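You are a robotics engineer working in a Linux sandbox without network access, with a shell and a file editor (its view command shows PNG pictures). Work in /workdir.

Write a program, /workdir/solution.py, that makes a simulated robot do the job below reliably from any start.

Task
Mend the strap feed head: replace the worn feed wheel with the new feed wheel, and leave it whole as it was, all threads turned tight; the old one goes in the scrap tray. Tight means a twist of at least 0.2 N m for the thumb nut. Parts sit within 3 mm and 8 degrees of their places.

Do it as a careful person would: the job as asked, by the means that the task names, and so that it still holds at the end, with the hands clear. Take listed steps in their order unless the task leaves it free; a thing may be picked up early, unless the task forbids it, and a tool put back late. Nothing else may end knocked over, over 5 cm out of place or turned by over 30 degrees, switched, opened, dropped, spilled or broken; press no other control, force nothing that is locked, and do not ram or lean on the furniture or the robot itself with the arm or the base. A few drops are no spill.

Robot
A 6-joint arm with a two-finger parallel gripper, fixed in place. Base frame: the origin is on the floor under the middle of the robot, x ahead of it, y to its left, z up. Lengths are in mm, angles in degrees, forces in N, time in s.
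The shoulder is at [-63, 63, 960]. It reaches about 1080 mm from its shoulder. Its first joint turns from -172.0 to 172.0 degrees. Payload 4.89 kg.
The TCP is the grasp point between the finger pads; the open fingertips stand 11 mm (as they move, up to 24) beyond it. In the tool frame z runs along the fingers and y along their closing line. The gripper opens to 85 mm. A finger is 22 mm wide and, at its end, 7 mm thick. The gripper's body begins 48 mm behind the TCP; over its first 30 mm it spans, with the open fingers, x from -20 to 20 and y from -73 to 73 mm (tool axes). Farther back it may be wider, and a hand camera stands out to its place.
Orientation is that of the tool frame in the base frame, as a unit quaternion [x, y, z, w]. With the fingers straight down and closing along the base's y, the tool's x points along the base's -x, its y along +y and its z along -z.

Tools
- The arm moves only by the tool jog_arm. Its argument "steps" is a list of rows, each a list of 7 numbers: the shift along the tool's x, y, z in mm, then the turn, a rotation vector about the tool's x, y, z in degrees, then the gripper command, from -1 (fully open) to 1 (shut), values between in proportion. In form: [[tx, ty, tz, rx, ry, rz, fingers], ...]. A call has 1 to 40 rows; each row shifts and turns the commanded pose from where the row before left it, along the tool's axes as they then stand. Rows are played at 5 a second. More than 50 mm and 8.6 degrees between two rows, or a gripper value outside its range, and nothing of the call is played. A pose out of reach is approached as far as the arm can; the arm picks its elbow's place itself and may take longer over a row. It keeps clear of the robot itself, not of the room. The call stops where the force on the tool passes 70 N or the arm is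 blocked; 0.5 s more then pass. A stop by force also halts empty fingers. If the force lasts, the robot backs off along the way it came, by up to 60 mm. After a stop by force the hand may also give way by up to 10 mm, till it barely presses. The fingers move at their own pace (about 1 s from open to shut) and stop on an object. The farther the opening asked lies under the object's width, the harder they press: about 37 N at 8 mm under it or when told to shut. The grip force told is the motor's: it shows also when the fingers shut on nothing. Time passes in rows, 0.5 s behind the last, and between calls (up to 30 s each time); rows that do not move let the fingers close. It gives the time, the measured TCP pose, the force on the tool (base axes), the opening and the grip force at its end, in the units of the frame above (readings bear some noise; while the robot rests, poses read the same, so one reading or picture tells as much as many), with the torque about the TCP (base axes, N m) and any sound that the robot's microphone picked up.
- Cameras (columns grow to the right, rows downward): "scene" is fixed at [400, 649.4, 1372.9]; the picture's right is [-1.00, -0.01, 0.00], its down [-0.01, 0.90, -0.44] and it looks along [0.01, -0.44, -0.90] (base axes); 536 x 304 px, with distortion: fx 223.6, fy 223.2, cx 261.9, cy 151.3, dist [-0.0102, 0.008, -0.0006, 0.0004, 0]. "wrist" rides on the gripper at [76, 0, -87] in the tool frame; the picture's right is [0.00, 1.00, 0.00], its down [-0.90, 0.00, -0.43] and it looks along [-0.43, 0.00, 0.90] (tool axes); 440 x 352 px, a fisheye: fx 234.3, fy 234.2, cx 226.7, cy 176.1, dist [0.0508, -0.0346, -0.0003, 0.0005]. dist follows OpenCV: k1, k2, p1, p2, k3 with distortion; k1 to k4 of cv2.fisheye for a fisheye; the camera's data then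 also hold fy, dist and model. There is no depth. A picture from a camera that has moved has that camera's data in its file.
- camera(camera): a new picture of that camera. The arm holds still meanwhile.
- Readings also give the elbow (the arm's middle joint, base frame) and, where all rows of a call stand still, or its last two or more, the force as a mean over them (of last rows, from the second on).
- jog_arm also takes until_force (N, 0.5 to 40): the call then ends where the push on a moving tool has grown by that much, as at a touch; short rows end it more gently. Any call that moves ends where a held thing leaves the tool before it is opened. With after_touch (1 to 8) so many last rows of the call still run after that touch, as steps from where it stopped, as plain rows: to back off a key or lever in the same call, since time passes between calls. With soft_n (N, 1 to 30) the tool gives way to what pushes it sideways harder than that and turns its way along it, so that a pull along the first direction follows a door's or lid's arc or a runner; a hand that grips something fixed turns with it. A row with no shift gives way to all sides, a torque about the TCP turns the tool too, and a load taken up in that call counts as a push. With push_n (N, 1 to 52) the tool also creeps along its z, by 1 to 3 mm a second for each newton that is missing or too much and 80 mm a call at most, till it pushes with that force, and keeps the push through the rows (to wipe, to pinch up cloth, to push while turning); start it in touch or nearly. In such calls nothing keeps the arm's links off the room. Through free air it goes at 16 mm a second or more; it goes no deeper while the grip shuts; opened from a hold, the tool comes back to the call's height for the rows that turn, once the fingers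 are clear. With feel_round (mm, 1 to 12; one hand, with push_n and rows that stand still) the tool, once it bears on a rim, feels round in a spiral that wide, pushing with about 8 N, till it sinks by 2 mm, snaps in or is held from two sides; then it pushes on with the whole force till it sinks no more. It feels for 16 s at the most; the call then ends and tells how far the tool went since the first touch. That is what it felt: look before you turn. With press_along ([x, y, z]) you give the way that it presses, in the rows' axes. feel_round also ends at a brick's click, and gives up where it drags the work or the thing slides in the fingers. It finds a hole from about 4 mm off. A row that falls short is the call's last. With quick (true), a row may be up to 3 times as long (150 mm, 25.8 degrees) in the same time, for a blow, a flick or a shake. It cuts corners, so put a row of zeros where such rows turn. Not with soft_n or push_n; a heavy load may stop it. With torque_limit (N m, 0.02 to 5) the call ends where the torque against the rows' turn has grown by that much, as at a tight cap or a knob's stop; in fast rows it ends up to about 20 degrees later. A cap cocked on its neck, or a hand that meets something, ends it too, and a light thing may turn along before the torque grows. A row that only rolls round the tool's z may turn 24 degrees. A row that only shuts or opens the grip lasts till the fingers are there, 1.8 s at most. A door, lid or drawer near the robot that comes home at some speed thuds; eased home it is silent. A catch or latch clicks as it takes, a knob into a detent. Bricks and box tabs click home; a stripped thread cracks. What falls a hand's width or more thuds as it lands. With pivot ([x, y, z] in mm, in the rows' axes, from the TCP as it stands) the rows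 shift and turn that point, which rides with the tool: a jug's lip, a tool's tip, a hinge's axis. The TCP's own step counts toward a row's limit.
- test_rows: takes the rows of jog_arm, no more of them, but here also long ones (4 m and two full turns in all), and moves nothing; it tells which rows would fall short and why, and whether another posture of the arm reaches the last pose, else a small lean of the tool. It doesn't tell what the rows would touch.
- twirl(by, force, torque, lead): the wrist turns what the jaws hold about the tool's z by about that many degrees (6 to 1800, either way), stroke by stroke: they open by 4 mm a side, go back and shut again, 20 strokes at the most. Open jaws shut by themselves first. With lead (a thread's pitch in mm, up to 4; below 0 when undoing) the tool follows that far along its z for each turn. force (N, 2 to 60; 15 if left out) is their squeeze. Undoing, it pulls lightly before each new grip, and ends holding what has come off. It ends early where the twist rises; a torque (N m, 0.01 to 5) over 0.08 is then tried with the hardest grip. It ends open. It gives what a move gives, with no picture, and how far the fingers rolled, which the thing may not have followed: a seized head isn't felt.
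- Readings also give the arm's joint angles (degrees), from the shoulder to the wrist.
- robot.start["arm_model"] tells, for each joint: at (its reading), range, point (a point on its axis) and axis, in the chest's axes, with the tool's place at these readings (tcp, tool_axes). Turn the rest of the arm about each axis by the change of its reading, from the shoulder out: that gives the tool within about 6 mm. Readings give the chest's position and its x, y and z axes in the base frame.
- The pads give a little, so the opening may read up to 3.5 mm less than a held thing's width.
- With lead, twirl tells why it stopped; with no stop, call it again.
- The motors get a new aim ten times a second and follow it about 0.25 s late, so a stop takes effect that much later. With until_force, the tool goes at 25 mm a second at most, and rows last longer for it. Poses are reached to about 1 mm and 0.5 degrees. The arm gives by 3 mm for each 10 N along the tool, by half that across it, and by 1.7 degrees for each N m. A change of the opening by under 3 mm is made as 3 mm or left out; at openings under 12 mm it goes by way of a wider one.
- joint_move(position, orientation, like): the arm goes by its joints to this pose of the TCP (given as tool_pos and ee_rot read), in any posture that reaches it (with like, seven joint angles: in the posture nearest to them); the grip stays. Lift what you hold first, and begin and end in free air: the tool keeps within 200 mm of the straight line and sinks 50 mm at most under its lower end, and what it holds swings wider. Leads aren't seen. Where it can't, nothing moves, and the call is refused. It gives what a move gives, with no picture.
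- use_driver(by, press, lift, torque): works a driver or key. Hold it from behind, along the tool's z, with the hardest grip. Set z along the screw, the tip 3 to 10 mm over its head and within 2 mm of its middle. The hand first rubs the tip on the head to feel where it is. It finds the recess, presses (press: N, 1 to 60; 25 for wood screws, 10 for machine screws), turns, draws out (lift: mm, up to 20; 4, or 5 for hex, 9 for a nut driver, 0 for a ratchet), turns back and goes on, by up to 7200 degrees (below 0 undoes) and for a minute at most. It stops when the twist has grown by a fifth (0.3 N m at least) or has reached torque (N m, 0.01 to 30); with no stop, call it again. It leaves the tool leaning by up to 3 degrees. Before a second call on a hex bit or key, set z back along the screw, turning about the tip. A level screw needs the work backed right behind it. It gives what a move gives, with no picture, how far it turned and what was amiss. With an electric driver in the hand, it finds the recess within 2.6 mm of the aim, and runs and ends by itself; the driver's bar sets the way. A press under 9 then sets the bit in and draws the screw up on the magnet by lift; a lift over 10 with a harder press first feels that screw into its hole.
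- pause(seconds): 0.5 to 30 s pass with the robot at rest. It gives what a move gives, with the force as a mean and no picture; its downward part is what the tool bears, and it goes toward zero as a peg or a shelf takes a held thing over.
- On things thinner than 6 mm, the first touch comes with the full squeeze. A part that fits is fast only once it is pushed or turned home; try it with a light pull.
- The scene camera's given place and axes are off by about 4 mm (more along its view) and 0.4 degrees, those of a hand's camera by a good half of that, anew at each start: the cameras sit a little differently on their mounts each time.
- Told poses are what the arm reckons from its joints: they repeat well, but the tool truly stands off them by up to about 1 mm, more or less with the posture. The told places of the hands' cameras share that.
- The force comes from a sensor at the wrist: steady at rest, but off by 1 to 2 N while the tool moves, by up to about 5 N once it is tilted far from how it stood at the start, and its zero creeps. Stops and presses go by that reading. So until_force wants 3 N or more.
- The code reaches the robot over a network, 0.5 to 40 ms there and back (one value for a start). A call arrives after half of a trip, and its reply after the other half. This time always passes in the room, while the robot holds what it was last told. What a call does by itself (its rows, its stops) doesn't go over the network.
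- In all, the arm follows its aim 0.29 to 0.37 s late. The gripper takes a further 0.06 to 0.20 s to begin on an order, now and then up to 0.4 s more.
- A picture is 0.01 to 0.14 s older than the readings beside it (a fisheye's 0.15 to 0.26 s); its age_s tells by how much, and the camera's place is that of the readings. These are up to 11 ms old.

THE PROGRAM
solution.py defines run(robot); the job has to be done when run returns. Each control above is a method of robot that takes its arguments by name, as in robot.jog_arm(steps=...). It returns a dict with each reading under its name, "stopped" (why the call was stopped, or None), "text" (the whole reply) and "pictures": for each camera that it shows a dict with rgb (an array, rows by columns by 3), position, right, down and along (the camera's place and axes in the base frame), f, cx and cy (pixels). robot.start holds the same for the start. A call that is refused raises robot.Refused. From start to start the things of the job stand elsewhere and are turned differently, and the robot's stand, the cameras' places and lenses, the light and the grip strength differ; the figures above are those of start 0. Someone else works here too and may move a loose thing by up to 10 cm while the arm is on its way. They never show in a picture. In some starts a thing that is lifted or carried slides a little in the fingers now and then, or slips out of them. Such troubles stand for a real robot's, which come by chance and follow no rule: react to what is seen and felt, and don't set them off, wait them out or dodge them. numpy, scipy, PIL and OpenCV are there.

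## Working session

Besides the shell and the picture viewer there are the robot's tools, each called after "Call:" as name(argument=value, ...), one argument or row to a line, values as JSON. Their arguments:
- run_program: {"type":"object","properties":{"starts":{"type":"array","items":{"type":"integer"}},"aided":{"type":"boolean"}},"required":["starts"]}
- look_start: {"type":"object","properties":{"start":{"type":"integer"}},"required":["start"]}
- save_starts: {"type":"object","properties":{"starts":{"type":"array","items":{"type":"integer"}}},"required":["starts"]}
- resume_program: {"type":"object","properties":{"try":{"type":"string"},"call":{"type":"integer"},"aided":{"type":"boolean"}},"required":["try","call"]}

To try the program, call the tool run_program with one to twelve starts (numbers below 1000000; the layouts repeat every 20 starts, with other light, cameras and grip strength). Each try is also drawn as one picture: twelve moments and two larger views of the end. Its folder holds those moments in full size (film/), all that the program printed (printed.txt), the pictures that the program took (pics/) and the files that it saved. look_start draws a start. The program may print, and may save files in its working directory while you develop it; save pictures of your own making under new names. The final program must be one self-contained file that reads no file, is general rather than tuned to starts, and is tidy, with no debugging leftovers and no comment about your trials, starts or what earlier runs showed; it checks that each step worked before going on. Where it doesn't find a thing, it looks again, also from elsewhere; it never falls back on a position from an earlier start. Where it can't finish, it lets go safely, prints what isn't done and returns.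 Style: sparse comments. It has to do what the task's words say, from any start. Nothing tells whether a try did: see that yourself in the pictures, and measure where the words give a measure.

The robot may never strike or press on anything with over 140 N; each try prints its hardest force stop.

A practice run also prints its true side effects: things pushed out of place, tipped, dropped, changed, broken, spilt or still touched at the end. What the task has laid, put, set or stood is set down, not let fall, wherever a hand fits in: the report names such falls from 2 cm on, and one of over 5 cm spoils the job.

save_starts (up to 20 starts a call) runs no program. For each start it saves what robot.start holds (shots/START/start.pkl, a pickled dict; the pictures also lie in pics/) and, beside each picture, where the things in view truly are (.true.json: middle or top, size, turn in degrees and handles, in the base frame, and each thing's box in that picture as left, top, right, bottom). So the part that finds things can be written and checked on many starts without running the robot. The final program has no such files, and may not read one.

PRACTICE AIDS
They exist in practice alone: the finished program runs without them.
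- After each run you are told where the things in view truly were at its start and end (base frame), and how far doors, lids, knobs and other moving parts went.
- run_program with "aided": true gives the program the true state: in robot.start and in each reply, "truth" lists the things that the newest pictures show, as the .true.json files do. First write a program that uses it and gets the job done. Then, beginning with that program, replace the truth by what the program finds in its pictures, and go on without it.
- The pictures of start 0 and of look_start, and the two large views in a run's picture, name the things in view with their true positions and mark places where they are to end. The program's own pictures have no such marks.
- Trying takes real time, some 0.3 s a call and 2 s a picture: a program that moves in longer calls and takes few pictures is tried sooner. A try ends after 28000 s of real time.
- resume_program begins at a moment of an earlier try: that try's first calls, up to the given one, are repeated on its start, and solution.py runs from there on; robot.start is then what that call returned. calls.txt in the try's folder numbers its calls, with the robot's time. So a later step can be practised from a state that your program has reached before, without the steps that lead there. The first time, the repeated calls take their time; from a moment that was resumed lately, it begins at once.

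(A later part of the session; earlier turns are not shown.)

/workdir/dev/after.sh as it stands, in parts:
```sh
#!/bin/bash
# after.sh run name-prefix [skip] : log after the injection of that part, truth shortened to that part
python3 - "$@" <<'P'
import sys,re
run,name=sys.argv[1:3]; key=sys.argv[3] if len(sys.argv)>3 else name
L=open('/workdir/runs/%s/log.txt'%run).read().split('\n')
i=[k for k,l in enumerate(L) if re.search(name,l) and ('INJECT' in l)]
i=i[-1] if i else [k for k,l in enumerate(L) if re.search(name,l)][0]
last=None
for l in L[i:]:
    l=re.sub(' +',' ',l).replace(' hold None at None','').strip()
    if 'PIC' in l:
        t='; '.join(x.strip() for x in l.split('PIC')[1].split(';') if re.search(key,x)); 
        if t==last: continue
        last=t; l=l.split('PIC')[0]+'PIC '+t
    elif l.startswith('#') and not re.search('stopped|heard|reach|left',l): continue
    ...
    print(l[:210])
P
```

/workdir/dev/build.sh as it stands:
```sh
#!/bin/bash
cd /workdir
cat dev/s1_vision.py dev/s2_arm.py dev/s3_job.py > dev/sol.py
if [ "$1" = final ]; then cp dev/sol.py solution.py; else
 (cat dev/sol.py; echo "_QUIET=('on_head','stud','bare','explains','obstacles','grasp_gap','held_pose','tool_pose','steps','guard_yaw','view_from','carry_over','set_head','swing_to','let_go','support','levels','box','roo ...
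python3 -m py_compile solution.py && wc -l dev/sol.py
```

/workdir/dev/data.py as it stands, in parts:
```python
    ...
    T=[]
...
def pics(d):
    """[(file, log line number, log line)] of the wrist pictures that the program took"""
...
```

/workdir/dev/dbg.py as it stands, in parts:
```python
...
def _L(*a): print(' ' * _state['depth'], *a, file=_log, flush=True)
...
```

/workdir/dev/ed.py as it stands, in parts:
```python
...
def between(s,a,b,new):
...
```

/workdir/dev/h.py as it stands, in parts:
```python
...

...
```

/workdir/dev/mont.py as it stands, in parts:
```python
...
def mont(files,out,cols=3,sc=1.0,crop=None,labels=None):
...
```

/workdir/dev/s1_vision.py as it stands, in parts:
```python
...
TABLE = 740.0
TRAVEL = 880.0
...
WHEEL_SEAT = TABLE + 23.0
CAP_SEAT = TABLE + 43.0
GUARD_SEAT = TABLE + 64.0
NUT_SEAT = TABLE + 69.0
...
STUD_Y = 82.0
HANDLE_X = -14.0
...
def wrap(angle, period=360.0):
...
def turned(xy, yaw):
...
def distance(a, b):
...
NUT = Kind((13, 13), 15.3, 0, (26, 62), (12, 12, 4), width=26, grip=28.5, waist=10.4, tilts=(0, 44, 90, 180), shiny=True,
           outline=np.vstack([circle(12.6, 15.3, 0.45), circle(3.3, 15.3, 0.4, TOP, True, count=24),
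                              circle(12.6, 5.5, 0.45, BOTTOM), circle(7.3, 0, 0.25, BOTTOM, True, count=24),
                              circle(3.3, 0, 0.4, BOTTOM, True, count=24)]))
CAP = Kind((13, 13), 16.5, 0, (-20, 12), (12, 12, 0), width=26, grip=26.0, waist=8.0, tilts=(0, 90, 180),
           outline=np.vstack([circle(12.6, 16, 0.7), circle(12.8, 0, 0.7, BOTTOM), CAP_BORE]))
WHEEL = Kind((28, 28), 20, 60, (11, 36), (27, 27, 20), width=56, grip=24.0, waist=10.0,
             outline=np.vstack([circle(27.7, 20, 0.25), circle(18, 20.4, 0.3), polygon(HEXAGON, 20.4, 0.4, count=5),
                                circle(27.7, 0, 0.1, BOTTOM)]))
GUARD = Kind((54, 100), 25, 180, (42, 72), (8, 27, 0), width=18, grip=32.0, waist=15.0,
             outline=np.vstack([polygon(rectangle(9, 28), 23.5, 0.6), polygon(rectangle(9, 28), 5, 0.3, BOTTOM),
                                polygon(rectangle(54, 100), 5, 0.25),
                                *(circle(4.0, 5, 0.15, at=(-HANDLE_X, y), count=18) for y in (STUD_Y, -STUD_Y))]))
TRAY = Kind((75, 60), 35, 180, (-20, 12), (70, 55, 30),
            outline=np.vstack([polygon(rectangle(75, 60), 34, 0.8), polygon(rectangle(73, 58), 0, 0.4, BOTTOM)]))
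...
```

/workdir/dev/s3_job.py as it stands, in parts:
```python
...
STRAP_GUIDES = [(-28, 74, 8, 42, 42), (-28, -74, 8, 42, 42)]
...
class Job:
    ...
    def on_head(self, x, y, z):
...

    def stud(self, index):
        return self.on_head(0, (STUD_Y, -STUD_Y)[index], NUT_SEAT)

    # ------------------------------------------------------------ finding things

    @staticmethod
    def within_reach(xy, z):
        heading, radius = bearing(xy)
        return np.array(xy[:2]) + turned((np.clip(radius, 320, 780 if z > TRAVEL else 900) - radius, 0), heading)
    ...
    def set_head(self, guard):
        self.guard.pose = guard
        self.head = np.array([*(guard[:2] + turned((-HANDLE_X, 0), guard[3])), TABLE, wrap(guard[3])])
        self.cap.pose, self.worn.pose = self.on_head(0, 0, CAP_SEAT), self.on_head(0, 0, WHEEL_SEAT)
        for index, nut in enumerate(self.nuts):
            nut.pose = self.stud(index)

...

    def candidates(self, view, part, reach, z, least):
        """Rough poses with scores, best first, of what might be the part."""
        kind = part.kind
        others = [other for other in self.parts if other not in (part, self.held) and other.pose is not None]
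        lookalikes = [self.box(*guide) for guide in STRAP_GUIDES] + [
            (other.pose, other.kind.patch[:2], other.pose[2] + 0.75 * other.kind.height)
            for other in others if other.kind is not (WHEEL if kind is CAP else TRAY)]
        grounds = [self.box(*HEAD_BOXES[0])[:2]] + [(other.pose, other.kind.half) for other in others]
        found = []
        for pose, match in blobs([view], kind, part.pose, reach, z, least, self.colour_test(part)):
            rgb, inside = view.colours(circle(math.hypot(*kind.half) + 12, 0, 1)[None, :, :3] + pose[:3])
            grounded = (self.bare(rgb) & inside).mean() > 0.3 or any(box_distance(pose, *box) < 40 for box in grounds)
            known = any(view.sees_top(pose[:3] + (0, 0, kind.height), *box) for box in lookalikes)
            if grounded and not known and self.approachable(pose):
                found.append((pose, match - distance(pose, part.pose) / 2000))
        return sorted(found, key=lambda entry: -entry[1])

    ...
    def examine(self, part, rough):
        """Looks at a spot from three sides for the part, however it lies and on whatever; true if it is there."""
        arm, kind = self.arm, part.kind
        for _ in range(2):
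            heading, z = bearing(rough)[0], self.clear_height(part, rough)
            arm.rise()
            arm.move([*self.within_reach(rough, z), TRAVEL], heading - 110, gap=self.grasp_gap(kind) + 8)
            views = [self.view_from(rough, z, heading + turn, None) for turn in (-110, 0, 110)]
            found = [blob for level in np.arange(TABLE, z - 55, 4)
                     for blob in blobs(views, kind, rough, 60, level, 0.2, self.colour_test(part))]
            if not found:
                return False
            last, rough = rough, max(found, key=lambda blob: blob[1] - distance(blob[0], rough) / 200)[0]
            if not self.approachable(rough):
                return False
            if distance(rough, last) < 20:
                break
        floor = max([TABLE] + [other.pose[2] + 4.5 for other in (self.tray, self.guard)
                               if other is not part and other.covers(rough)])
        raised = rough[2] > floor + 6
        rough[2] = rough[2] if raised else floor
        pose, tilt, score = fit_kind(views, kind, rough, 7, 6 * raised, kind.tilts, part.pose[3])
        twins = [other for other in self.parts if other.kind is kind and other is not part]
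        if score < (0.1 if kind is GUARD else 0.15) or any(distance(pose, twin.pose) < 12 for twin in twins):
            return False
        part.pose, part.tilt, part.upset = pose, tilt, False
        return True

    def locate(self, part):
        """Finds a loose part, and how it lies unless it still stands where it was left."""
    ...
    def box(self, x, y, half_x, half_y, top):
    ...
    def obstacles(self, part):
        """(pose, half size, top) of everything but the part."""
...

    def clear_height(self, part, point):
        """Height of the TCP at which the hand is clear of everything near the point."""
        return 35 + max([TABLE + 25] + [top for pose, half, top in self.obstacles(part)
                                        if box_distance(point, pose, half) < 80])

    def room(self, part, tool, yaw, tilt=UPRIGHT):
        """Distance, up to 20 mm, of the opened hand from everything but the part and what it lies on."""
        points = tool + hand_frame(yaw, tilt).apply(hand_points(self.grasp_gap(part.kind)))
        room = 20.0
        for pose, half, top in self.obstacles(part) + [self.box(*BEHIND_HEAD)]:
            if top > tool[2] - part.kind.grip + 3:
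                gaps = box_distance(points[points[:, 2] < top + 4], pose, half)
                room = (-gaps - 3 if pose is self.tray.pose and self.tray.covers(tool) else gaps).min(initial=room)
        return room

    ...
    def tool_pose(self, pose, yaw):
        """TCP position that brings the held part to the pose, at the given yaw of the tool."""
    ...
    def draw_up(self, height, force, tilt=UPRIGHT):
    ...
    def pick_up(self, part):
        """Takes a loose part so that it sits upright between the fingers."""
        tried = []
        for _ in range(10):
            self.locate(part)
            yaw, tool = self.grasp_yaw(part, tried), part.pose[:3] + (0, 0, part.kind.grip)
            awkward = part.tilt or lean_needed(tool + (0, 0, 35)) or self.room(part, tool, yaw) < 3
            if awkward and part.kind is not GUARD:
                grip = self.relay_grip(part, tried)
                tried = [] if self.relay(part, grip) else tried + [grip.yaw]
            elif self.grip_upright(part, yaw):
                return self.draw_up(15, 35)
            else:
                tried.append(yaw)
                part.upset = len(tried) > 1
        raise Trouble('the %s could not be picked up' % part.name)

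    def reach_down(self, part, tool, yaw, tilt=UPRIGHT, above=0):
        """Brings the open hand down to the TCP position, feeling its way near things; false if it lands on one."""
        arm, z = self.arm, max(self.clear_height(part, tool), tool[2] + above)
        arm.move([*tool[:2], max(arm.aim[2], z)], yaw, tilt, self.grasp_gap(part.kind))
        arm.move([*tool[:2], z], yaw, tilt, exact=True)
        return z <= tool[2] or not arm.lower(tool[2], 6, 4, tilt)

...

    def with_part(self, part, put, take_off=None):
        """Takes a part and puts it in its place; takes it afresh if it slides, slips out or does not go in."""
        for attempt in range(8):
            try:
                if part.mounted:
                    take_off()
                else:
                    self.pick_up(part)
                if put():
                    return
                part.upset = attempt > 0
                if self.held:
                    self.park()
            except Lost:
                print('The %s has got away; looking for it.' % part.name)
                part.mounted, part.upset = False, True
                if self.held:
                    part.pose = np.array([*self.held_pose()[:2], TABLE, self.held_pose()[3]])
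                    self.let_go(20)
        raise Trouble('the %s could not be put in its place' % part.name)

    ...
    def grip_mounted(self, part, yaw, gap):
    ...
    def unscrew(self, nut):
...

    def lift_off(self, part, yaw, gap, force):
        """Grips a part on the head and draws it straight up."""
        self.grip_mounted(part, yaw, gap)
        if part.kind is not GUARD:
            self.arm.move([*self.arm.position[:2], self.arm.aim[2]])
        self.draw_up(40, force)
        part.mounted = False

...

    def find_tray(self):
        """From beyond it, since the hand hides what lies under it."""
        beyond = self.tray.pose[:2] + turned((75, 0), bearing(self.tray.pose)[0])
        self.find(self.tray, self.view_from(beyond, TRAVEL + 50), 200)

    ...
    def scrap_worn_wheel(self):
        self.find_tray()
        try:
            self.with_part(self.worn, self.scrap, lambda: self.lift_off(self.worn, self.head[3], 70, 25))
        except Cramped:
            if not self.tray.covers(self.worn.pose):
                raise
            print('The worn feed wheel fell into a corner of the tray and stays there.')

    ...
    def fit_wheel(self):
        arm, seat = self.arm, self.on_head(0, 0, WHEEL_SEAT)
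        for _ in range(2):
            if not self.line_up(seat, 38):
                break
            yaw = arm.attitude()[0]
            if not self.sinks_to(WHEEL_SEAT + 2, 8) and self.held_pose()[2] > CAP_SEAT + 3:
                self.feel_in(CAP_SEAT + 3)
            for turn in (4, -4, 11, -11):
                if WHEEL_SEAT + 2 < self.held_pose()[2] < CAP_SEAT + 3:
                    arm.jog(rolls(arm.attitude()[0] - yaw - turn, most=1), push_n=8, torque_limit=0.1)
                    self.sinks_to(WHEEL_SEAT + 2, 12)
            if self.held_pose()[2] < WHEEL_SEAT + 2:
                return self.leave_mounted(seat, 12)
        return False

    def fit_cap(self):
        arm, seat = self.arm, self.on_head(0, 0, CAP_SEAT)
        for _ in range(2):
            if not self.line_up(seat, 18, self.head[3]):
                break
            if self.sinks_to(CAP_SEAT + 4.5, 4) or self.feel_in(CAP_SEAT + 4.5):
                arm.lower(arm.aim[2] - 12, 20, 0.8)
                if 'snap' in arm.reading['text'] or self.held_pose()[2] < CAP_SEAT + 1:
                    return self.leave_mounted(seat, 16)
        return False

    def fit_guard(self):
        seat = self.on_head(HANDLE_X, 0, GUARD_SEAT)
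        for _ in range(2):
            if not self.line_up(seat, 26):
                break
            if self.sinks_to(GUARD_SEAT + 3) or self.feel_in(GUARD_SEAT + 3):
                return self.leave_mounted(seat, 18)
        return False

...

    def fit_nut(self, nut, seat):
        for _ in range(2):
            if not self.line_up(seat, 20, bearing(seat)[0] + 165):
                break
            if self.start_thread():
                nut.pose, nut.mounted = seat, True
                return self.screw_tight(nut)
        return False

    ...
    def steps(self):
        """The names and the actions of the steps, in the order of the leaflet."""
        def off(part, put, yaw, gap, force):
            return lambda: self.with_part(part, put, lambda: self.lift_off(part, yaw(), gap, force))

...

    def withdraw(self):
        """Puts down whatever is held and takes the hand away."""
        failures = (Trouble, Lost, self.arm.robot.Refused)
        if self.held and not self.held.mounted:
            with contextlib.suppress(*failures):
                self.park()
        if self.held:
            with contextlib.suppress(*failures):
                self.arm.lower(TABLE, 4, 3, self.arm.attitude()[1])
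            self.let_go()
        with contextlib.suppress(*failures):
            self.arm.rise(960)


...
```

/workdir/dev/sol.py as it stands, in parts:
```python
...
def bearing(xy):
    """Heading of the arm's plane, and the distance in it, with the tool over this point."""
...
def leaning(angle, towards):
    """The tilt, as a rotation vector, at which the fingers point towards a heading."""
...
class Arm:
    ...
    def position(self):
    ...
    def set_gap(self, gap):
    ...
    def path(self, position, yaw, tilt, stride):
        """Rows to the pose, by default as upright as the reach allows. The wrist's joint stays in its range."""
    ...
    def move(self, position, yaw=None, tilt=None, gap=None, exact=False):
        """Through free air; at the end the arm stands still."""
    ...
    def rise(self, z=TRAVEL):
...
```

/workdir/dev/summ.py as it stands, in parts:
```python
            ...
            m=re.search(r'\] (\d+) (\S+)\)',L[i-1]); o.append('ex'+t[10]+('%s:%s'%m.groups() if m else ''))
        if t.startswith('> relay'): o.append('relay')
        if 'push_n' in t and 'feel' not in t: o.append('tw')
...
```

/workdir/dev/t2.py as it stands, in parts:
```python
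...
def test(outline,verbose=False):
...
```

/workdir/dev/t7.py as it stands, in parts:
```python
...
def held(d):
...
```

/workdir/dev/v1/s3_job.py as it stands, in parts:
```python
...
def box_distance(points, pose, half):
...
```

Call:
run_program(
  starts=[60,61,62,63,64,65,66,67,68,69],
  aided=true,
)

```text
start 60: the program ran to its end; ended at 677 s after 333 calls; force stops 0; side effects: none; picture: runs/025_start60/film.png
truly, at the start (base frame, mm): feed wheel middle [636.0, 614.0, 750.0], turned 87.0 degrees; guard middle [615.0, 350.0, 816.0], turned -90.0 degrees; thumb nut middle [629.0, 432.0, 817.0], turned -90.0 degrees; thumb nut middle [629.0, 268.0, 817.0], turned -90.0 degrees; worn feed wheel middle [629.0, 350.0, 773.0], turned -90.0 degrees; scrap tray top [498.0, 118.0, 744.0], turned -100.0 degrees; scrap tray middle [498.0, 118.0, 757.0], turned -100.0 degrees; leaflet middle [889.0, 234.0, 873.0], turned -101.0 degrees
truly, at the end (base frame, mm): feed wheel middle [629.0, 350.0, 773.0], turned 29.0 degrees; guard middle [615.0, 350.0, 816.0], turned -90.0 degrees; shaft cap middle [629.0, 350.0, 791.0], turned -90.0 degrees; thumb nut middle [629.0, 432.0, 817.0], turned 27.0 degrees; thumb nut middle [629.0, 268.0, 817.0], turned 85.0 degrees; worn feed wheel middle [499.0, 118.0, 754.0], turned -100.0 degrees; scrap tray top [498.0, 118.0, 744.0], turned -100.0 degrees; scrap tray middle [498.0, 118.0, 757.0], turned -100.0 degrees; leaflet middle [889.0, 234.0, 873.0], turned -101.0 degrees
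The feed wheel is replaced and the head is closed.
t 677.3 calls 333

start 61: the program ran to its end; ended at 646 s after 330 calls; force stops 0; side effects: none; picture: runs/025_start61/film.png
truly, at the start (base frame, mm): feed wheel middle [618.0, 654.0, 750.0], turned -19.0 degrees; guard middle [615.0, 350.0, 816.0], turned -90.0 degrees; shaft cap middle [629.0, 350.0, 791.0], turned -90.0 degrees; thumb nut middle [629.0, 432.0, 817.0], turned -90.0 degrees; thumb nut middle [629.0, 268.0, 817.0], turned -90.0 degrees; worn feed wheel middle [629.0, 350.0, 773.0], turned -90.0 degrees; scrap tray top [570.0, 81.0, 744.0], turned -85.0 degrees; scrap tray middle [570.0, 81.0, 757.0], turned -85.0 degrees; leaflet middle [936.0, 236.0, 873.0], turned -88.0 degrees
truly, at the end (base frame, mm): feed wheel middle [629.0, 350.0, 773.0], turned -29.0 degrees; guard middle [616.0, 350.0, 816.0], turned -90.0 degrees; thumb nut middle [629.0, 432.0, 817.0], turned 27.0 degrees; thumb nut middle [629.0, 268.0, 817.0], turned 30.0 degrees; worn feed wheel middle [571.0, 81.0, 754.0], turned -84.0 degrees; scrap tray top [570.0, 81.0, 744.0], turned -85.0 degrees; scrap tray middle [570.0, 81.0, 757.0], turned -85.0 degrees
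The feed wheel is replaced and the head is closed.
t 645.9 calls 330

start 62: the program ran to its end; ended at 673 s after 332 calls; force stops 0; side effects: none; picture: runs/025_start62/film.png
truly, at the start (base frame, mm): feed wheel middle [748.0, -160.0, 750.0], turned -82.0 degrees; guard middle [647.0, -364.0, 816.0], turned -135.0 degrees; shaft cap middle [657.0, -374.0, 791.0], turned -135.0 degrees; thumb nut middle [715.0, -316.0, 817.0], turned -135.0 degrees; thumb nut middle [599.0, -432.0, 817.0], turned -135.0 degrees; worn feed wheel middle [657.0, -374.0, 773.0], turned -135.0 degrees; scrap tray top [416.0, -425.0, 744.0], turned -100.0 degrees; scrap tray middle [416.0, -425.0, 757.0], turned -100.0 degrees
truly, at the end (base frame, mm): feed wheel middle [657.0, -374.0, 773.0], turned -136.0 degrees; guard middle [647.0, -365.0, 816.0], turned -135.0 degrees; shaft cap middle [657.0, -374.0, 791.0], turned -136.0 degrees; thumb nut middle [715.0, -316.0, 817.0], turned -61.0 degrees; thumb nut middle [599.0, -432.0, 817.0], turned -95.0 degrees; worn feed wheel middle [416.0, -426.0, 754.0], turned -100.0 degrees; scrap tray top [416.0, -425.0, 744.0], turned -100.0 degrees; scrap tray middle [416.0, -425.0, 757.0], turned -100.0 degrees; leaflet middle [818.0, -606.0, 873.0], turned -116.0 degrees
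The feed wheel is replaced and the head is closed.
t 672.8 calls 332

start 63: the program ran to its end; ended at 705 s after 358 calls; force stops 0; side effects: none; picture: runs/025_start63/film.png
truly, at the start (base frame, mm): feed wheel middle [458.0, 351.0, 750.0], turned 122.0 degrees; guard middle [615.0, 150.0, 816.0], turned -90.0 degrees; thumb nut middle [629.0, 232.0, 817.0], turned -90.0 degrees; thumb nut middle [629.0, 68.0, 817.0], turned -90.0 degrees; worn feed wheel middle [629.0, 150.0, 773.0], turned -90.0 degrees; scrap tray top [636.0, -105.0, 744.0], turned -81.0 degrees; scrap tray middle [636.0, -105.0, 757.0], turned -81.0 degrees; leaflet middle [932.0, 111.0, 873.0], turned -101.0 degrees
truly, at the end (base frame, mm): feed wheel middle [629.0, 150.0, 773.0], turned 92.0 degrees; guard middle [616.0, 150.0, 816.0], turned -90.0 degrees; thumb nut middle [629.0, 232.0, 817.0], turned 12.0 degrees; thumb nut middle [629.0, 68.0, 817.0], turned 23.0 degrees; worn feed wheel middle [637.0, -106.0, 754.0], turned -81.0 degrees; scrap tray top [636.0, -105.0, 744.0], turned -81.0 degrees; scrap tray middle [636.0, -105.0, 757.0], turned -81.0 degrees
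The guard has got away; looking for it.
The feed wheel is replaced and the head is closed.
t 704.7 calls 358

start 64: the program ran to its end; ended at 676 s after 333 calls; force stops 0; side effects: none; picture: runs/025_start64/film.png
truly, at the start (base frame, mm): feed wheel middle [718.0, 459.0, 750.0], turned -155.0 degrees; guard middle [615.0, 150.0, 816.0], turned -90.0 degrees; shaft cap middle [629.0, 150.0, 791.0], turned -90.0 degrees; thumb nut middle [629.0, 232.0, 817.0], turned -90.0 degrees; thumb nut middle [629.0, 68.0, 817.0], turned -90.0 degrees; worn feed wheel middle [629.0, 150.0, 773.0], turned -90.0 degrees; scrap tray top [539.0, -91.0, 744.0], turned -124.0 degrees; scrap tray middle [539.0, -91.0, 757.0], turned -124.0 degrees; leaflet middle [915.0, 221.0, 873.0], turned -100.0 degrees
truly, at the end (base frame, mm): feed wheel middle [629.0, 150.0, 773.0], turned 148.0 degrees; guard middle [616.0, 149.0, 816.0], turned -90.0 degrees; shaft cap middle [629.0, 150.0, 791.0], turned -90.0 degrees; thumb nut middle [629.0, 232.0, 817.0], turned 15.0 degrees; thumb nut middle [629.0, 68.0, 817.0], turned 24.0 degrees; worn feed wheel middle [539.0, -92.0, 754.0], turned -123.0 degrees; scrap tray top [539.0, -91.0, 744.0], turned -124.0 degrees; scrap tray middle [539.0, -91.0, 757.0], turned -124.0 degrees
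The feed wheel is replaced and the head is closed.
t 675.9 calls 333

start 65: the program ran to its end; ended at 744 s after 420 calls; force stops 0; side effects: none; picture: runs/025_start65/film.png
truly, at the start (base frame, mm): feed wheel middle [813.0, -244.0, 750.0], turned 88.0 degrees; guard middle [612.0, -329.0, 816.0], turned -135.0 degrees; shaft cap middle [622.0, -338.0, 791.0], turned -135.0 degrees; thumb nut middle [680.0, -280.0, 817.0], turned -135.0 degrees; thumb nut middle [564.0, -396.0, 817.0], turned -135.0 degrees; worn feed wheel middle [622.0, -338.0, 773.0], turned -135.0 degrees; scrap tray top [388.0, -531.0, 744.0], turned -151.0 degrees
truly, at the end (base frame, mm): feed wheel middle [813.0, -244.0, 750.0], turned 88.0 degrees; guard middle [610.0, -327.0, 814.0], turned -135.0 degrees; shaft cap middle [622.0, -338.0, 791.0], turned -135.0 degrees; thumb nut middle [730.0, -175.0, 748.0], turned -135.0 degrees; thumb nut middle [411.0, -364.0, 748.0], turned -166.0 degrees; worn feed wheel middle [622.0, -338.0, 773.0], turned -135.0 degrees; scrap tray top [388.0, -531.0, 744.0], turned -151.0 degrees; leaflet middle [715.0, -580.0, 873.0], turned -152.0 degrees; scrap tray middle [388.0, -531.0, 757.0], turned -151.0 degrees
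The guard has got away; looking for it.
Stopped: the guard could not be picked up. Not done: take the guard off; pull the shaft cap off; put the worn wheel in the tray; fit the new wheel; press the shaft cap on; put the guard on; screw the first thumb nut tight; screw the second thumb nut tight; check the closed head.
t 743.8 calls 420

start 66: the program ran to its end; ended at 854 s after 441 calls; force stops 0; side effects: none; picture: runs/025_start66/film.png
truly, at the start (base frame, mm): feed wheel middle [867.0, -150.0, 750.0], turned -155.0 degrees; guard middle [683.0, -399.0, 816.0], turned -135.0 degrees; shaft cap middle [692.0, -409.0, 791.0], turned -135.0 degrees; thumb nut middle [750.0, -351.0, 817.0], turned -135.0 degrees; thumb nut middle [634.0, -467.0, 817.0], turned -135.0 degrees; worn feed wheel middle [692.0, -409.0, 773.0], turned -135.0 degrees; scrap tray top [446.0, -518.0, 744.0], turned -115.0 degrees
truly, at the end (base frame, mm): feed wheel middle [693.0, -409.0, 773.0], turned 166.0 degrees; guard middle [683.0, -400.0, 816.0], turned -135.0 degrees; thumb nut middle [750.0, -351.0, 817.0], turned -114.0 degrees; thumb nut middle [634.0, -467.0, 817.0], turned -96.0 degrees; worn feed wheel middle [447.0, -518.0, 754.0], turned -114.0 degrees; scrap tray top [446.0, -518.0, 744.0], turned -115.0 degrees; scrap tray middle [446.0, -518.0, 757.0], turned -115.0 degrees
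The thumb nut has got away; looking for it.
The feed wheel is replaced and the head is closed.
t 853.5 calls 441

start 67: the program ran to its end; ended at 676 s after 330 calls; force stops 0; side effects: none; picture: runs/025_start67/film.png
truly, at the start (base frame, mm): feed wheel middle [669.0, -47.0, 750.0], turned -47.0 degrees; guard middle [647.0, -364.0, 816.0], turned -135.0 degrees; thumb nut middle [715.0, -316.0, 817.0], turned -135.0 degrees; thumb nut middle [599.0, -432.0, 817.0], turned -135.0 degrees; worn feed wheel middle [657.0, -374.0, 773.0], turned -135.0 degrees; scrap tray top [379.0, -474.0, 744.0], turned -126.0 degrees; scrap tray middle [379.0, -474.0, 757.0], turned -126.0 degrees
truly, at the end (base frame, mm): feed wheel middle [657.0, -374.0, 773.0], turned -75.0 degrees; guard middle [647.0, -365.0, 816.0], turned -135.0 degrees; thumb nut middle [715.0, -316.0, 817.0], turned -30.0 degrees; thumb nut middle [599.0, -432.0, 817.0], turned 10.0 degrees; worn feed wheel middle [378.0, -476.0, 754.0], turned -125.0 degrees; scrap tray top [379.0, -474.0, 744.0], turned -126.0 degrees; scrap tray middle [379.0, -474.0, 757.0], turned -126.0 degrees; leaflet middle [774.0, -596.0, 873.0], turned -145.0 degrees
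The feed wheel is replaced and the head is closed.
t 676.4 calls 330

start 68: the program ran to its end; ended at 684 s after 338 calls; force stops 0; side effects: none; picture: runs/025_start68/film.png
truly, at the start (base frame, mm): feed wheel middle [424.0, 365.0, 750.0], turned -36.0 degrees; guard middle [615.0, 300.0, 816.0], turned -90.0 degrees; thumb nut middle [629.0, 382.0, 817.0], turned -90.0 degrees; thumb nut middle [629.0, 218.0, 817.0], turned -90.0 degrees; worn feed wheel middle [629.0, 300.0, 773.0], turned -90.0 degrees; scrap tray top [588.0, -10.0, 744.0], turned -120.0 degrees
truly, at the end (base frame, mm): feed wheel middle [629.0, 300.0, 773.0], turned -93.0 degrees; guard middle [616.0, 299.0, 816.0], turned -90.0 degrees; thumb nut middle [629.0, 382.0, 817.0], turned 26.0 degrees; thumb nut middle [629.0, 218.0, 817.0], turned -25.0 degrees; worn feed wheel middle [588.0, -10.0, 754.0], turned -120.0 degrees; scrap tray top [588.0, -10.0, 744.0], turned -120.0 degrees; scrap tray middle [588.0, -10.0, 757.0], turned -120.0 degrees; leaflet middle [893.0, 403.0, 873.0], turned -87.0 degrees
The feed wheel is replaced and the head is closed.
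t 683.9 calls 338

start 69: the program ran to its end; ended at 706 s after 356 calls; force stops 0; side effects: none; picture: runs/025_start69/film.png
truly, at the start (base frame, mm): feed wheel middle [653.0, -472.0, 750.0], turned 149.0 degrees; guard middle [300.0, -615.0, 816.0], turned 180.0 degrees; shaft cap middle [300.0, -629.0, 791.0], turned 180.0 degrees; thumb nut middle [382.0, -629.0, 817.0], turned -180.0 degrees; thumb nut middle [218.0, -629.0, 817.0], turned -180.0 degrees; worn feed wheel middle [300.0, -629.0, 773.0], turned -180.0 degrees; scrap tray top [16.0, -575.0, 744.0], turned -155.0 degrees
truly, at the end (base frame, mm): feed wheel middle [300.0, -629.0, 773.0], turned 120.0 degrees; guard middle [300.0, -616.0, 816.0], turned 180.0 degrees; thumb nut middle [382.0, -629.0, 817.0], turned -70.0 degrees; thumb nut middle [218.0, -629.0, 817.0], turned -60.0 degrees; worn feed wheel middle [16.0, -576.0, 754.0], turned -155.0 degrees; scrap tray top [16.0, -575.0, 744.0], turned -155.0 degrees; scrap tray middle [16.0, -575.0, 757.0], turned -155.0 degrees; leaflet middle [184.0, -879.0, 873.0], turned 165.0 degrees
The feed wheel is replaced and the head is closed.
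t 706.2 calls 356
```

```bash
cd /workdir; python3 dev/summ.py 'runs/025*'
```

```text
60 g46 |th u7 |th u7 |gu |sh |wo |ne |sh feel |gu |th 7s T0 T0 |th 7s T0 T0
61 g39 |th u7 |th u7 |gu |sh |wo |ne |sh |gu |th 7s T35 T0 |th 7s T0 T26
62 g41 |th u7 |th u7 |gu |sh |wo |ne |sh feel |gu |th 7s T7 T0 |th 7s T26 T0
63 g46 |th u7 |th u7 |gu |sh |wo |ne |sh feel |gu SLIP@877 exT0:0.33 |th 7s T34 T0 |th 7s T8 T0
64 g46 |th u7 |th u7 |gu |sh |wo |ne |sh |gu |th 7s T0 T0 |th 7s T34 T0
65 g44 |th u7 |th u7 |gu SLIP@859 exT0:0.18 nogrip exT0:0.18 nogrip exT0:0.17 nogrip exT0:0.17 nogrip exT0:0.17 nogrip exT0:0.18 nogrip exT0:0.18 nogrip exT0:0.17 nogrip exT0:0.17 nogrip exT0:0.17 nogrip
66 g42 |th u7 |th u7 |gu |sh |wo |ne |sh |gu h(-9.9,-1.7) SLID exT0:0.27 |th SLIP@877 exT180:0.45 relay relay exF44:-0.01 exT90:0.31 relay relay exT0:0.41 7s T9 T0 |th 7s T27 T0
67 g40 |th u7 |th u7 |gu |sh |wo |ne |sh |gu h(1.9,-1.2) h(2.0,-1.2) |th 7s T0 T0 |th 7s T8 T20
68 g45 |th u7 |th u7 |gu |sh |wo |ne |sh feel |gu h(1.6,-0.8) h(1.6,-0.8) |th 8s T22 T0 |th feel 7s T18 T0
69 g48 |th u7 |th u7 |gu |sh |wo |ne |sh |gu |th 7s T0 T0 |th h(-2.1,0.0) SLID 7s T8 T0
```

```bash
cd /workdir; dev/after.sh 025_start65 'left the tool' guard | head -42; python3 - <<'E'
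import sys; sys.path.insert(0,'/workdir/dev')
from data import *; from mont import mont
P,L=pics('/workdir/runs/025_start65'); k=[i for i,l in enumerate(L) if 'left the tool' in l][0]
F=[f for f,i,l in P if i>k][:8]; mont(F,'/workdir/dev/a.png',4,0.9)
E
```

```text
#116 t241 n14 dz-40.0 rz-0 {'until_force': 20} p [612.2, -328.3, 859.0] F [0.5, -0.5, 0.3] Mz -0.02 gap 0.0 29 j -88 stopped in row 9: the held thing left the tool; the commanded pose is
> pick_up <guard [ 612.2 -328.3 740. 315.02] t0 upset>
#120 PIC guard [610.0, -327.0, 814.0] y-135.0 t17
< candidates
< candidates
< candidates
< candidates
< candidates ([ 580.2 -364.3 740. 132. ] 0.87) ([ 570.2 -376.3 740. 132. ] 0.67)
> examine <guard [ 612.2 -328.3 740. 315.02] t0 upset> [ 580.2 -364.3 740. 132. ]
fit_kind 3 ([ 609.45 -324.43 800.38 315.75] 0 0.18)
< examine True
< grasp_yaw 405.75
> grip_upright <guard [ 609.45 -324.43 800.38 315.75] t0> 405.75
> reach_down <guard [ 609.45 -324.43 800.38 315.75] t0> [ 609.45 -324.43 870.38] 405.75 None
< reach_down True
< candidates
< spot None
< grip_upright False
< grasp_yaw 405.75
< candidates
< spot None
< candidates
< candidates
< candidates
< candidates
< candidates ([ 581.45 -364.43 740. 132. ] 0.87) ([ 569.45 -374.43 740. 132. ] 0.69)
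> examine <guard [ 609.45 -324.43 800.38 315.75] t0> [ 581.45 -364.43 740. 132. ]
fit_kind 3 ([ 610.83 -325.55 803.75 313.04] 0 0.18)
< examine True
< grasp_yaw 403.04
> grip_upright <guard [ 610.83 -325.55 803.75 313.04] t0> 403.04
> reach_down <guard [ 610.83 -325.55 803.75 313.04] t0> [ 610.83 -325.55 873.75] 403.04 None
< reach_down True
< candidates
< spot None
< grip_upright False
< candidates
< candidates
< candidates
< candidates
< candidates ([ 580.83 -363.55 740. 132. ] 0.87) ([ 570.83 -375.55 740. 132. ] 0.69)
> examine <guard [ 610.83 -325.55 803.75 313.04] t0 upset> [ 580.83 -363.55 740. 132. ]
```

View /workdir/dev/a.png

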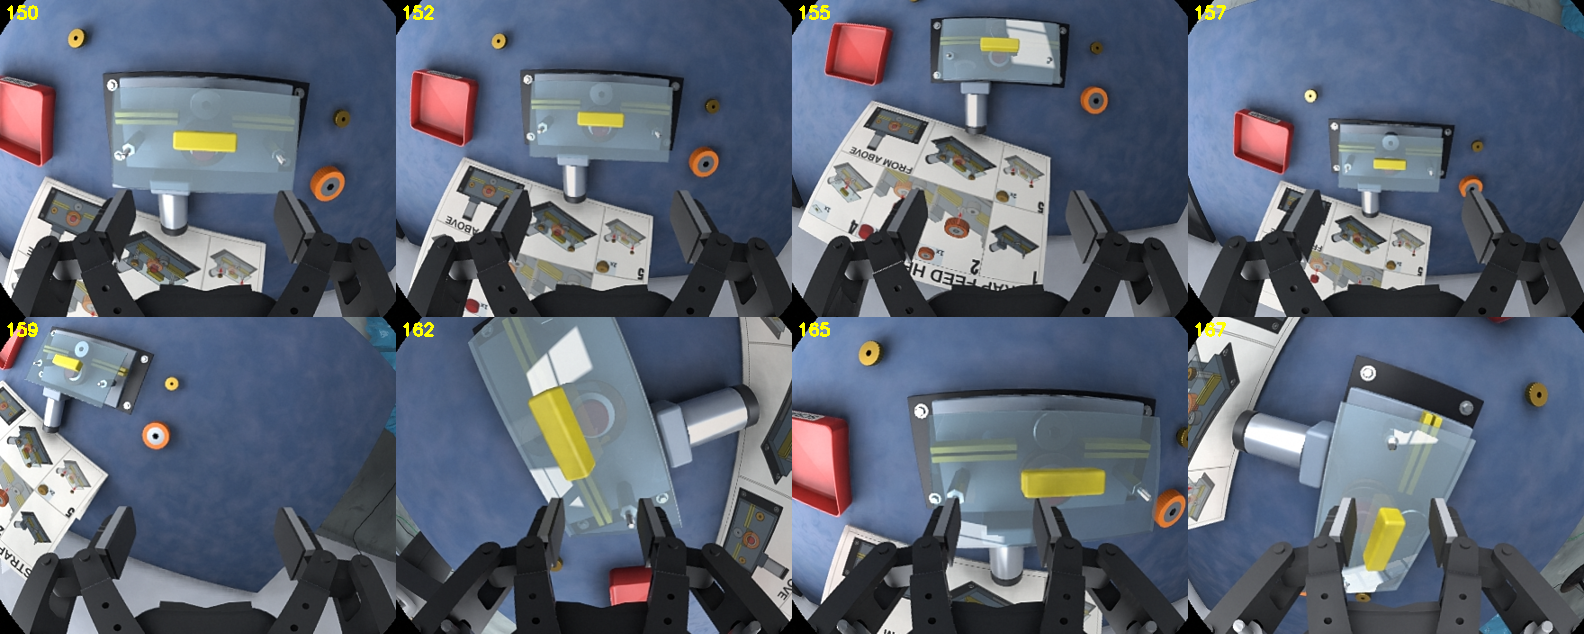

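```bash
cd /workdir; python3 - <<'E'
import sys; sys.path.insert(0,'dev'); from ed import *
p='dev/s3_job.py'; s=open(p).read()
s=sub(s,'''        lookalikes = [self.box(*guide) for guide in STRAP_GUIDES] + [
            (other.pose, other.kind.patch[:2], other.pose[2] + 0.75 * other.kind.height)
            for other in others if other.kind is not (WHEEL if kind is CAP else TRAY)]
''','''        lookalikes = [self.box(*guide) for guide in STRAP_GUIDES if self.resembles(part, GUARD)] + [
            (other.pose, other.kind.patch[:2], other.pose[2] + 0.75 * other.kind.height) for other in others
            if self.resembles(part, other.kind) and not (self.guard.mounted and distance(other.pose, self.head) < 5)]
''')
s=sub(s,'''    def candidates(self''','''    def resembles(self, part, kind):
        """Whether things of that kind can pass the part's colour test."""
        if part is self.worn or part.kind.shiny:
            return kind is not TRAY
        return min(kind.hues[1], part.kind.hues[1]) - max(kind.hues[0], part.kind.hues[0]) > 2

    def candidates(self''')
s=sub(s,'''            heading, z = bearing(rough)[0], self.clear_height(part, rough)
''','''            heading, top = bearing(rough)[0], self.highest_near(part, rough)
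            z = max(top + kind.height + 20, TABLE + 60)
''')
s=sub(s,"np.arange(TABLE, z - 55, 4)","np.arange(TABLE, top + 3, 4)")
s=between(s,'    def clear_height(','    def room(','''    def highest_near(self, part, point):
        return max([TABLE] + [top for pose, half, top in self.obstacles(part) if box_distance(point, pose, half) < 80])

''')
s=sub(s,"max(self.clear_height(part, tool), tool[2] + above)","max(self.highest_near(part, tool) + 35, tool[2] + above)")
s=sub(s,'''    def stud(self, index):
        return self.on_head(0, (STUD_Y, -STUD_Y)[index], NUT_SEAT)
''','''    def stud(self, index):
        return self.on_head(0, (STUD_Y, -STUD_Y)[index], NUT_SEAT)

    def seat(self, kind):
        if kind is GUARD:
            return self.on_head(HANDLE_X, 0, GUARD_SEAT)
        return self.on_head(0, 0, CAP_SEAT if kind is CAP else WHEEL_SEAT)
''')
s=sub(s,"self.on_head(0, 0, CAP_SEAT), self.on_head(0, 0, WHEEL_SEAT)","self.seat(CAP), self.seat(WHEEL)")
s=sub(s,"arm, seat = self.arm, self.on_head(0, 0, WHEEL_SEAT)","arm, seat = self.arm, self.seat(WHEEL)")
s=sub(s,"arm, seat = self.arm, self.on_head(0, 0, CAP_SEAT)","arm, seat = self.arm, self.seat(CAP)")
s=sub(s,"        seat = self.on_head(HANDLE_X, 0, GUARD_SEAT)\n","        seat = self.seat(GUARD)\n")
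s=sub(s,'''            self.locate(part)
            yaw, tool =''','''            self.locate(part)
            if self.back_on_seat(part):
                return self.lift_off(part)
            yaw, tool =''')
s=sub(s,'''    def reach_down(self''','''    def back_on_seat(self, part):
        """Whether a part that slipped has fallen onto the shaft or the studs; if so, centres its pose on them."""
        seat, guard = self.seat(part.kind), part.kind is GUARD
        askew = part.tilt or (guard and abs(wrap(part.pose[3] - seat[3])) > 5)
        if part.kind is NUT or askew or distance(part.pose, seat) > (9 if guard else 3) or part.pose[2] < seat[2] - 9:
            return False
        if guard and part.pose[2] > seat[2] + 8:
            return False
        part.pose = np.array([*seat[:2], seat[2] if guard else max(seat[2], part.pose[2]), seat[3]])
        return True

    def reach_down(self''')
s=between(s,'    def lift_off(','    def find_tray(','''    def lift_off(self, part):
        """Grips the guard, the cap or a wheel on the head and draws it straight up."""
        yaw, heading = self.head[3], bearing(self.head)[0]
        if part.kind is GUARD:
            self.grip_mounted(part, heading + wrap(yaw + 90 - heading, 180), 42)
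        else:
            self.grip_mounted(part, yaw, part.kind.width + 15)
            self.arm.move([*self.arm.position[:2], self.arm.aim[2]])
        self.draw_up(40, 35 if part.kind is CAP else 22)
        part.mounted = False

''')
s=sub(s,"self.with_part(self.worn, self.scrap, lambda: self.lift_off(self.worn, self.head[3], 70, 25))","self.with_part(self.worn, self.scrap)")
s=sub(s,"    def with_part(self, part, put, take_off=None):","    def with_part(self, part, put):")
s=sub(s,'''                if part.mounted:
                    take_off()
                else:
                    self.pick_up(part)
''','''                if not part.mounted:
                    self.pick_up(part)
                elif part.kind is NUT:
                    self.unscrew(part)
                else:
                    self.lift_off(part)
''')
s=between(s,'        def off(part, put','    def withdraw(','''        def take(part, put, *where):
            return lambda: self.with_part(part, lambda: put(*where))

        return [('find the feed head', self.find_the_head),
                ('find the new wheel and the tray', self.survey),
                ('measure the head', self.measure_head),
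                ('undo the first thumb nut', take(self.nuts[0], self.park)),
                ('undo the second thumb nut', take(self.nuts[1], self.park)),
                ('take the guard off', take(self.guard, self.park)),
                ('pull the shaft cap off', take(self.cap, self.park)),
                ('put the worn wheel in the tray', self.scrap_worn_wheel),
                ('fit the new wheel', take(self.wheel, self.fit_wheel)),
                ('press the shaft cap on', take(self.cap, self.fit_cap)),
                ('put the guard on', take(self.guard, self.fit_guard)),
                ('screw the first thumb nut tight', take(self.nuts[0], self.fit_nut, 0)),
                ('screw the second thumb nut tight', take(self.nuts[1], self.fit_nut, 1)),
                ('check the closed head', self.inspect)]

''')
s=sub(s,'''    def fit_nut(self, nut, seat):
''','''    def fit_nut(self, index):
        nut, seat = self.held, self.stud(index)
''')
open(p,'w').write(s)
E
sed -i "s/'clear_height'/'highest_near','seat','resembles'/" dev/build.sh
sed -i "s/if t.startswith('> relay'): o.append('relay')/if t.startswith('> relay '): o.append('relay')\n        if t.startswith('< back_on_seat T'): o.append('seated')/" dev/summ.py
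for r in 60 62 63 61; do grep -A14 '> fit_cap' runs/025_start$r/log.txt | grep -E '#|look_at_held [0-9]' | sed 's/  */ /g' | cut -c1-150 | tail -n 5; grep -A3 '> feel_in' runs/025_start$r/log.txt | sed 's/  */ /g' | cut -c1-330 | grep '#'; echo; done
```

```text
 #193 PIC feed wh [629.0, 350.0, 773.0] y29.0 t0; guard [464.0, 348.0, 752.0] y-90.0 t0; shaft c [630.0, 349.0, 823.0] y-90.0 t0; thumb n [557.0, 545.
 < look_at_held 0.25 hold [ 0.75 0.73 -26. -38.11] at [630.05 349.73 814.8 -38.22]
 #194 t367 n2 dz13.9 rz-0 p [629.4, 349.3, 827.2] F [0.8, 0.4, -0.6] Mz 0.0 gap 25.8 46 j 20 
 #195 t370 n14 dz19.5 rz-0 {'until_force': 4} p [629.1, 349.6, 817.0] F [-0.2, 0.4, -1.1] Mz -0.01 gap 25.8 46 j 20 stopped in row 10: the force on th
 #196 t372 n2 dz0.0 rz0 {'push_n': 8, 'feel_round': 4} p [628.7, 349.6, 808.9] F [-0.2, 0.4, -0.4] Mz 0.0 gap 25.8 46 j 20 stopped in row 2: it sank a
 #196 t372 n2 dz0.0 rz0 {'push_n': 8, 'feel_round': 4} p [628.7, 349.6, 808.9] F [-0.2, 0.4, -0.4] Mz 0.0 gap 25.8 46 j 20 stopped in row 2: it sank and bears again, or is held from two sides; ['the tool went since the first touch: [-0.4, 0.2, -0.9]', 'heard: snap']
 #197 t375 n15 dz12.0 rz-0 {'until_force': 20} p [628.6, 349.7, 808.9] F [-0.5, 0.2, -0.4] Mz -0.03 gap 25.8 46 j 20 stopped in row 13: the force on the tool changed by as much as was ask 

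 #190 PIC feed wh [657.0, -374.0, 773.0] y-136.0 t0; guard [556.0, -239.0, 752.0] y-135.0 t0; shaft c [657.0, -374.0, 823.0] y-135.0 t0; thumb n [776.
 < look_at_held 0.88 hold [ 0.38 0.52 -26. 23.71] at [ 657.03 -373.39 814.3 -21.06]
 #191 t359 n2 dz13.8 rz0 p [655.6, -373.9, 826.9] F [0.3, -0.2, -0.1] Mz -0.01 gap 26.0 40 j 2 
 #192 t361 n13 dz19.5 rz-0 {'until_force': 4} p [656.0, -373.3, 817.0] F [0.4, 0.2, -0.7] Mz -0.02 gap 26.0 41 j 2 stopped in row 9: the force on the 
 #193 t368 n2 dz0.0 rz0 {'push_n': 8, 'feel_round': 4} p [656.6, -372.5, 810.3] F [-1.1, -1.4, 1.0] Mz 0.0 gap 26.0 41 j 3 stopped in row 2: it sank a
 #193 t368 n2 dz0.0 rz0 {'push_n': 8, 'feel_round': 4} p [656.6, -372.5, 810.3] F [-1.1, -1.4, 1.0] Mz 0.0 gap 26.0 41 j 3 stopped in row 2: it sank and bears again, or is held from two sides; ['the tool went since the first touch: [0.6, 1.1, 0.3]']
 #194 t371 n15 dz12.0 rz0 {'until_force': 20} p [656.3, -372.8, 809.2] F [-0.4, -0.8, 0.6] Mz 0.01 gap 26.0 41 j 2 stopped in row 15: the force on the tool changed by as much as was ask ['heard: snap']

 #196 PIC feed wh [629.0, 150.0, 773.0] y92.0 t0; guard [465.0, 154.0, 752.0] y-90.0 t0; shaft c [631.0, 150.0, 824.0] y-77.0 t0; thumb n [611.0, 342.
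 < look_at_held 0.62 hold [ 0.5 0.73 -26. -21.78] at [629.9 151.13 815.9 -21.44]
 #197 t367 n2 dz14.2 rz0 p [628.7, 149.4, 827.3] F [-0.9, -0.5, -0.4] Mz 0.0 gap 25.2 46 j 2 
 #198 t370 n14 dz19.6 rz-0 {'until_force': 4} p [628.3, 149.5, 817.4] F [-1.3, 0.9, -0.9] Mz 0.01 gap 25.2 46 j 2 stopped in row 10: the force on the 
 #199 t376 n2 dz0.0 rz0 {'push_n': 8, 'feel_round': 4} p [627.5, 150.1, 810.7] F [0.3, -0.4, 0.6] Mz 0.01 gap 25.2 46 j 2 stopped in row 2: it sank an
 #199 t376 n2 dz0.0 rz0 {'push_n': 8, 'feel_round': 4} p [627.5, 150.1, 810.7] F [0.3, -0.4, 0.6] Mz 0.01 gap 25.2 46 j 2 stopped in row 2: it sank and bears again, or is held from two sides; ['the tool went since the first touch: [-1.2, 0.4, 0.3]']
 #200 t379 n15 dz12.0 rz0 {'until_force': 20} p [628.0, 150.1, 809.5] F [0.1, 0.4, 0.9] Mz -0.05 gap 25.2 46 j 2 stopped in row 14: the force on the tool changed by as much as was ask ['heard: snap']

 #189 PIC feed wh [629.0, 350.0, 773.0] y-29.0 t0; guard [460.0, 349.0, 752.0] y-90.0 t0; shaft c [631.0, 350.0, 823.0] y-90.0 t0; thumb n [561.0, 542
 < look_at_held 0.88 hold [ 0.25 0.52 -26. -38.27] at [629.75 350.12 814.9 -38.27]
 #190 t347 n2 dz14.0 rz0 p [628.5, 349.1, 827.2] F [-0.3, 0.3, 0.8] Mz 0.0 gap 25.9 39 j 20 
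 #191 t350 n14 dz19.5 rz-0 {'until_force': 4} p [628.3, 349.7, 810.8] F [-0.4, 0.2, 1.4] Mz 0.02 gap 25.9 39 j 20 stopped in row 14: the force on the 
 #192 t354 n15 dz12.0 rz0 {'until_force': 20} p [627.9, 350.0, 809.4] F [-2.3, 1.4, 0.0] Mz 0.02 gap 25.9 39 j 20 stopped in row 14: the force on the 
```

```bash
cd /workdir; cat > dev/inj.py <<'E'

_carry=Job.carry_over
def _carry2(self,pose,yaw):
    st=_state
    if 'rng' not in st: st['rng']=np.random.default_rng(int(self.arm.robot.start['pictures']['wrist']['rgb'].sum())+_SEED); st['done']=set()
    key=(id(self.held),self.wheel.mounted); R=st['rng']
    if key not in st['done']:
        st['done'].add(key)
        if R.random()<_P.get(self.held.name[:4],0):
            arm=self.arm; f=R.uniform(*_F); low=arm.aim[2]
            a,b=arm.aim[:2].copy(),self.tool_pose(pose,yaw)[:2]; back=distance(a,self.head)>distance(b,self.head)
            if back: a,b=b,a; low=self.tool_pose(pose,yaw)[2]+35
            xy=a+max(f,0)*(b-a); y=yaw if back or self.held.kind is GUARD else bearing(xy)[0]
            if f>0: arm.rise(); arm.move([*xy,TRAVEL],y,leaning(R.uniform(-6,6),y))
            elif back: _carry(self,pose,yaw); arm.move([*xy,R.uniform(low,TRAVEL)])
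            else: arm.rise(R.uniform(low,TRAVEL))
            _L('INJECT',self.held.name,'%.2f'%f,np.r_[turned(xy-self.head[:2],-self.head[3]),arm.aim[2]])
            w=arm.held_width; arm.held_width=None; arm.set_gap(w+6); arm.held_width=w; arm.set_gap(0)
    _carry(self,pose,yaw)
Job.carry_over=_carry2
E
(echo "_SEED=2; _P={'thum':0.2,'shaf':0.3,'guar':0.35,'worn':0.35,'new ':0.35}; _F=(-0.4,0.45)"; cat dev/inj.py) > dev/h.py; dev/build.sh dev/h.py
```

```text
1307 dev/sol.py
```

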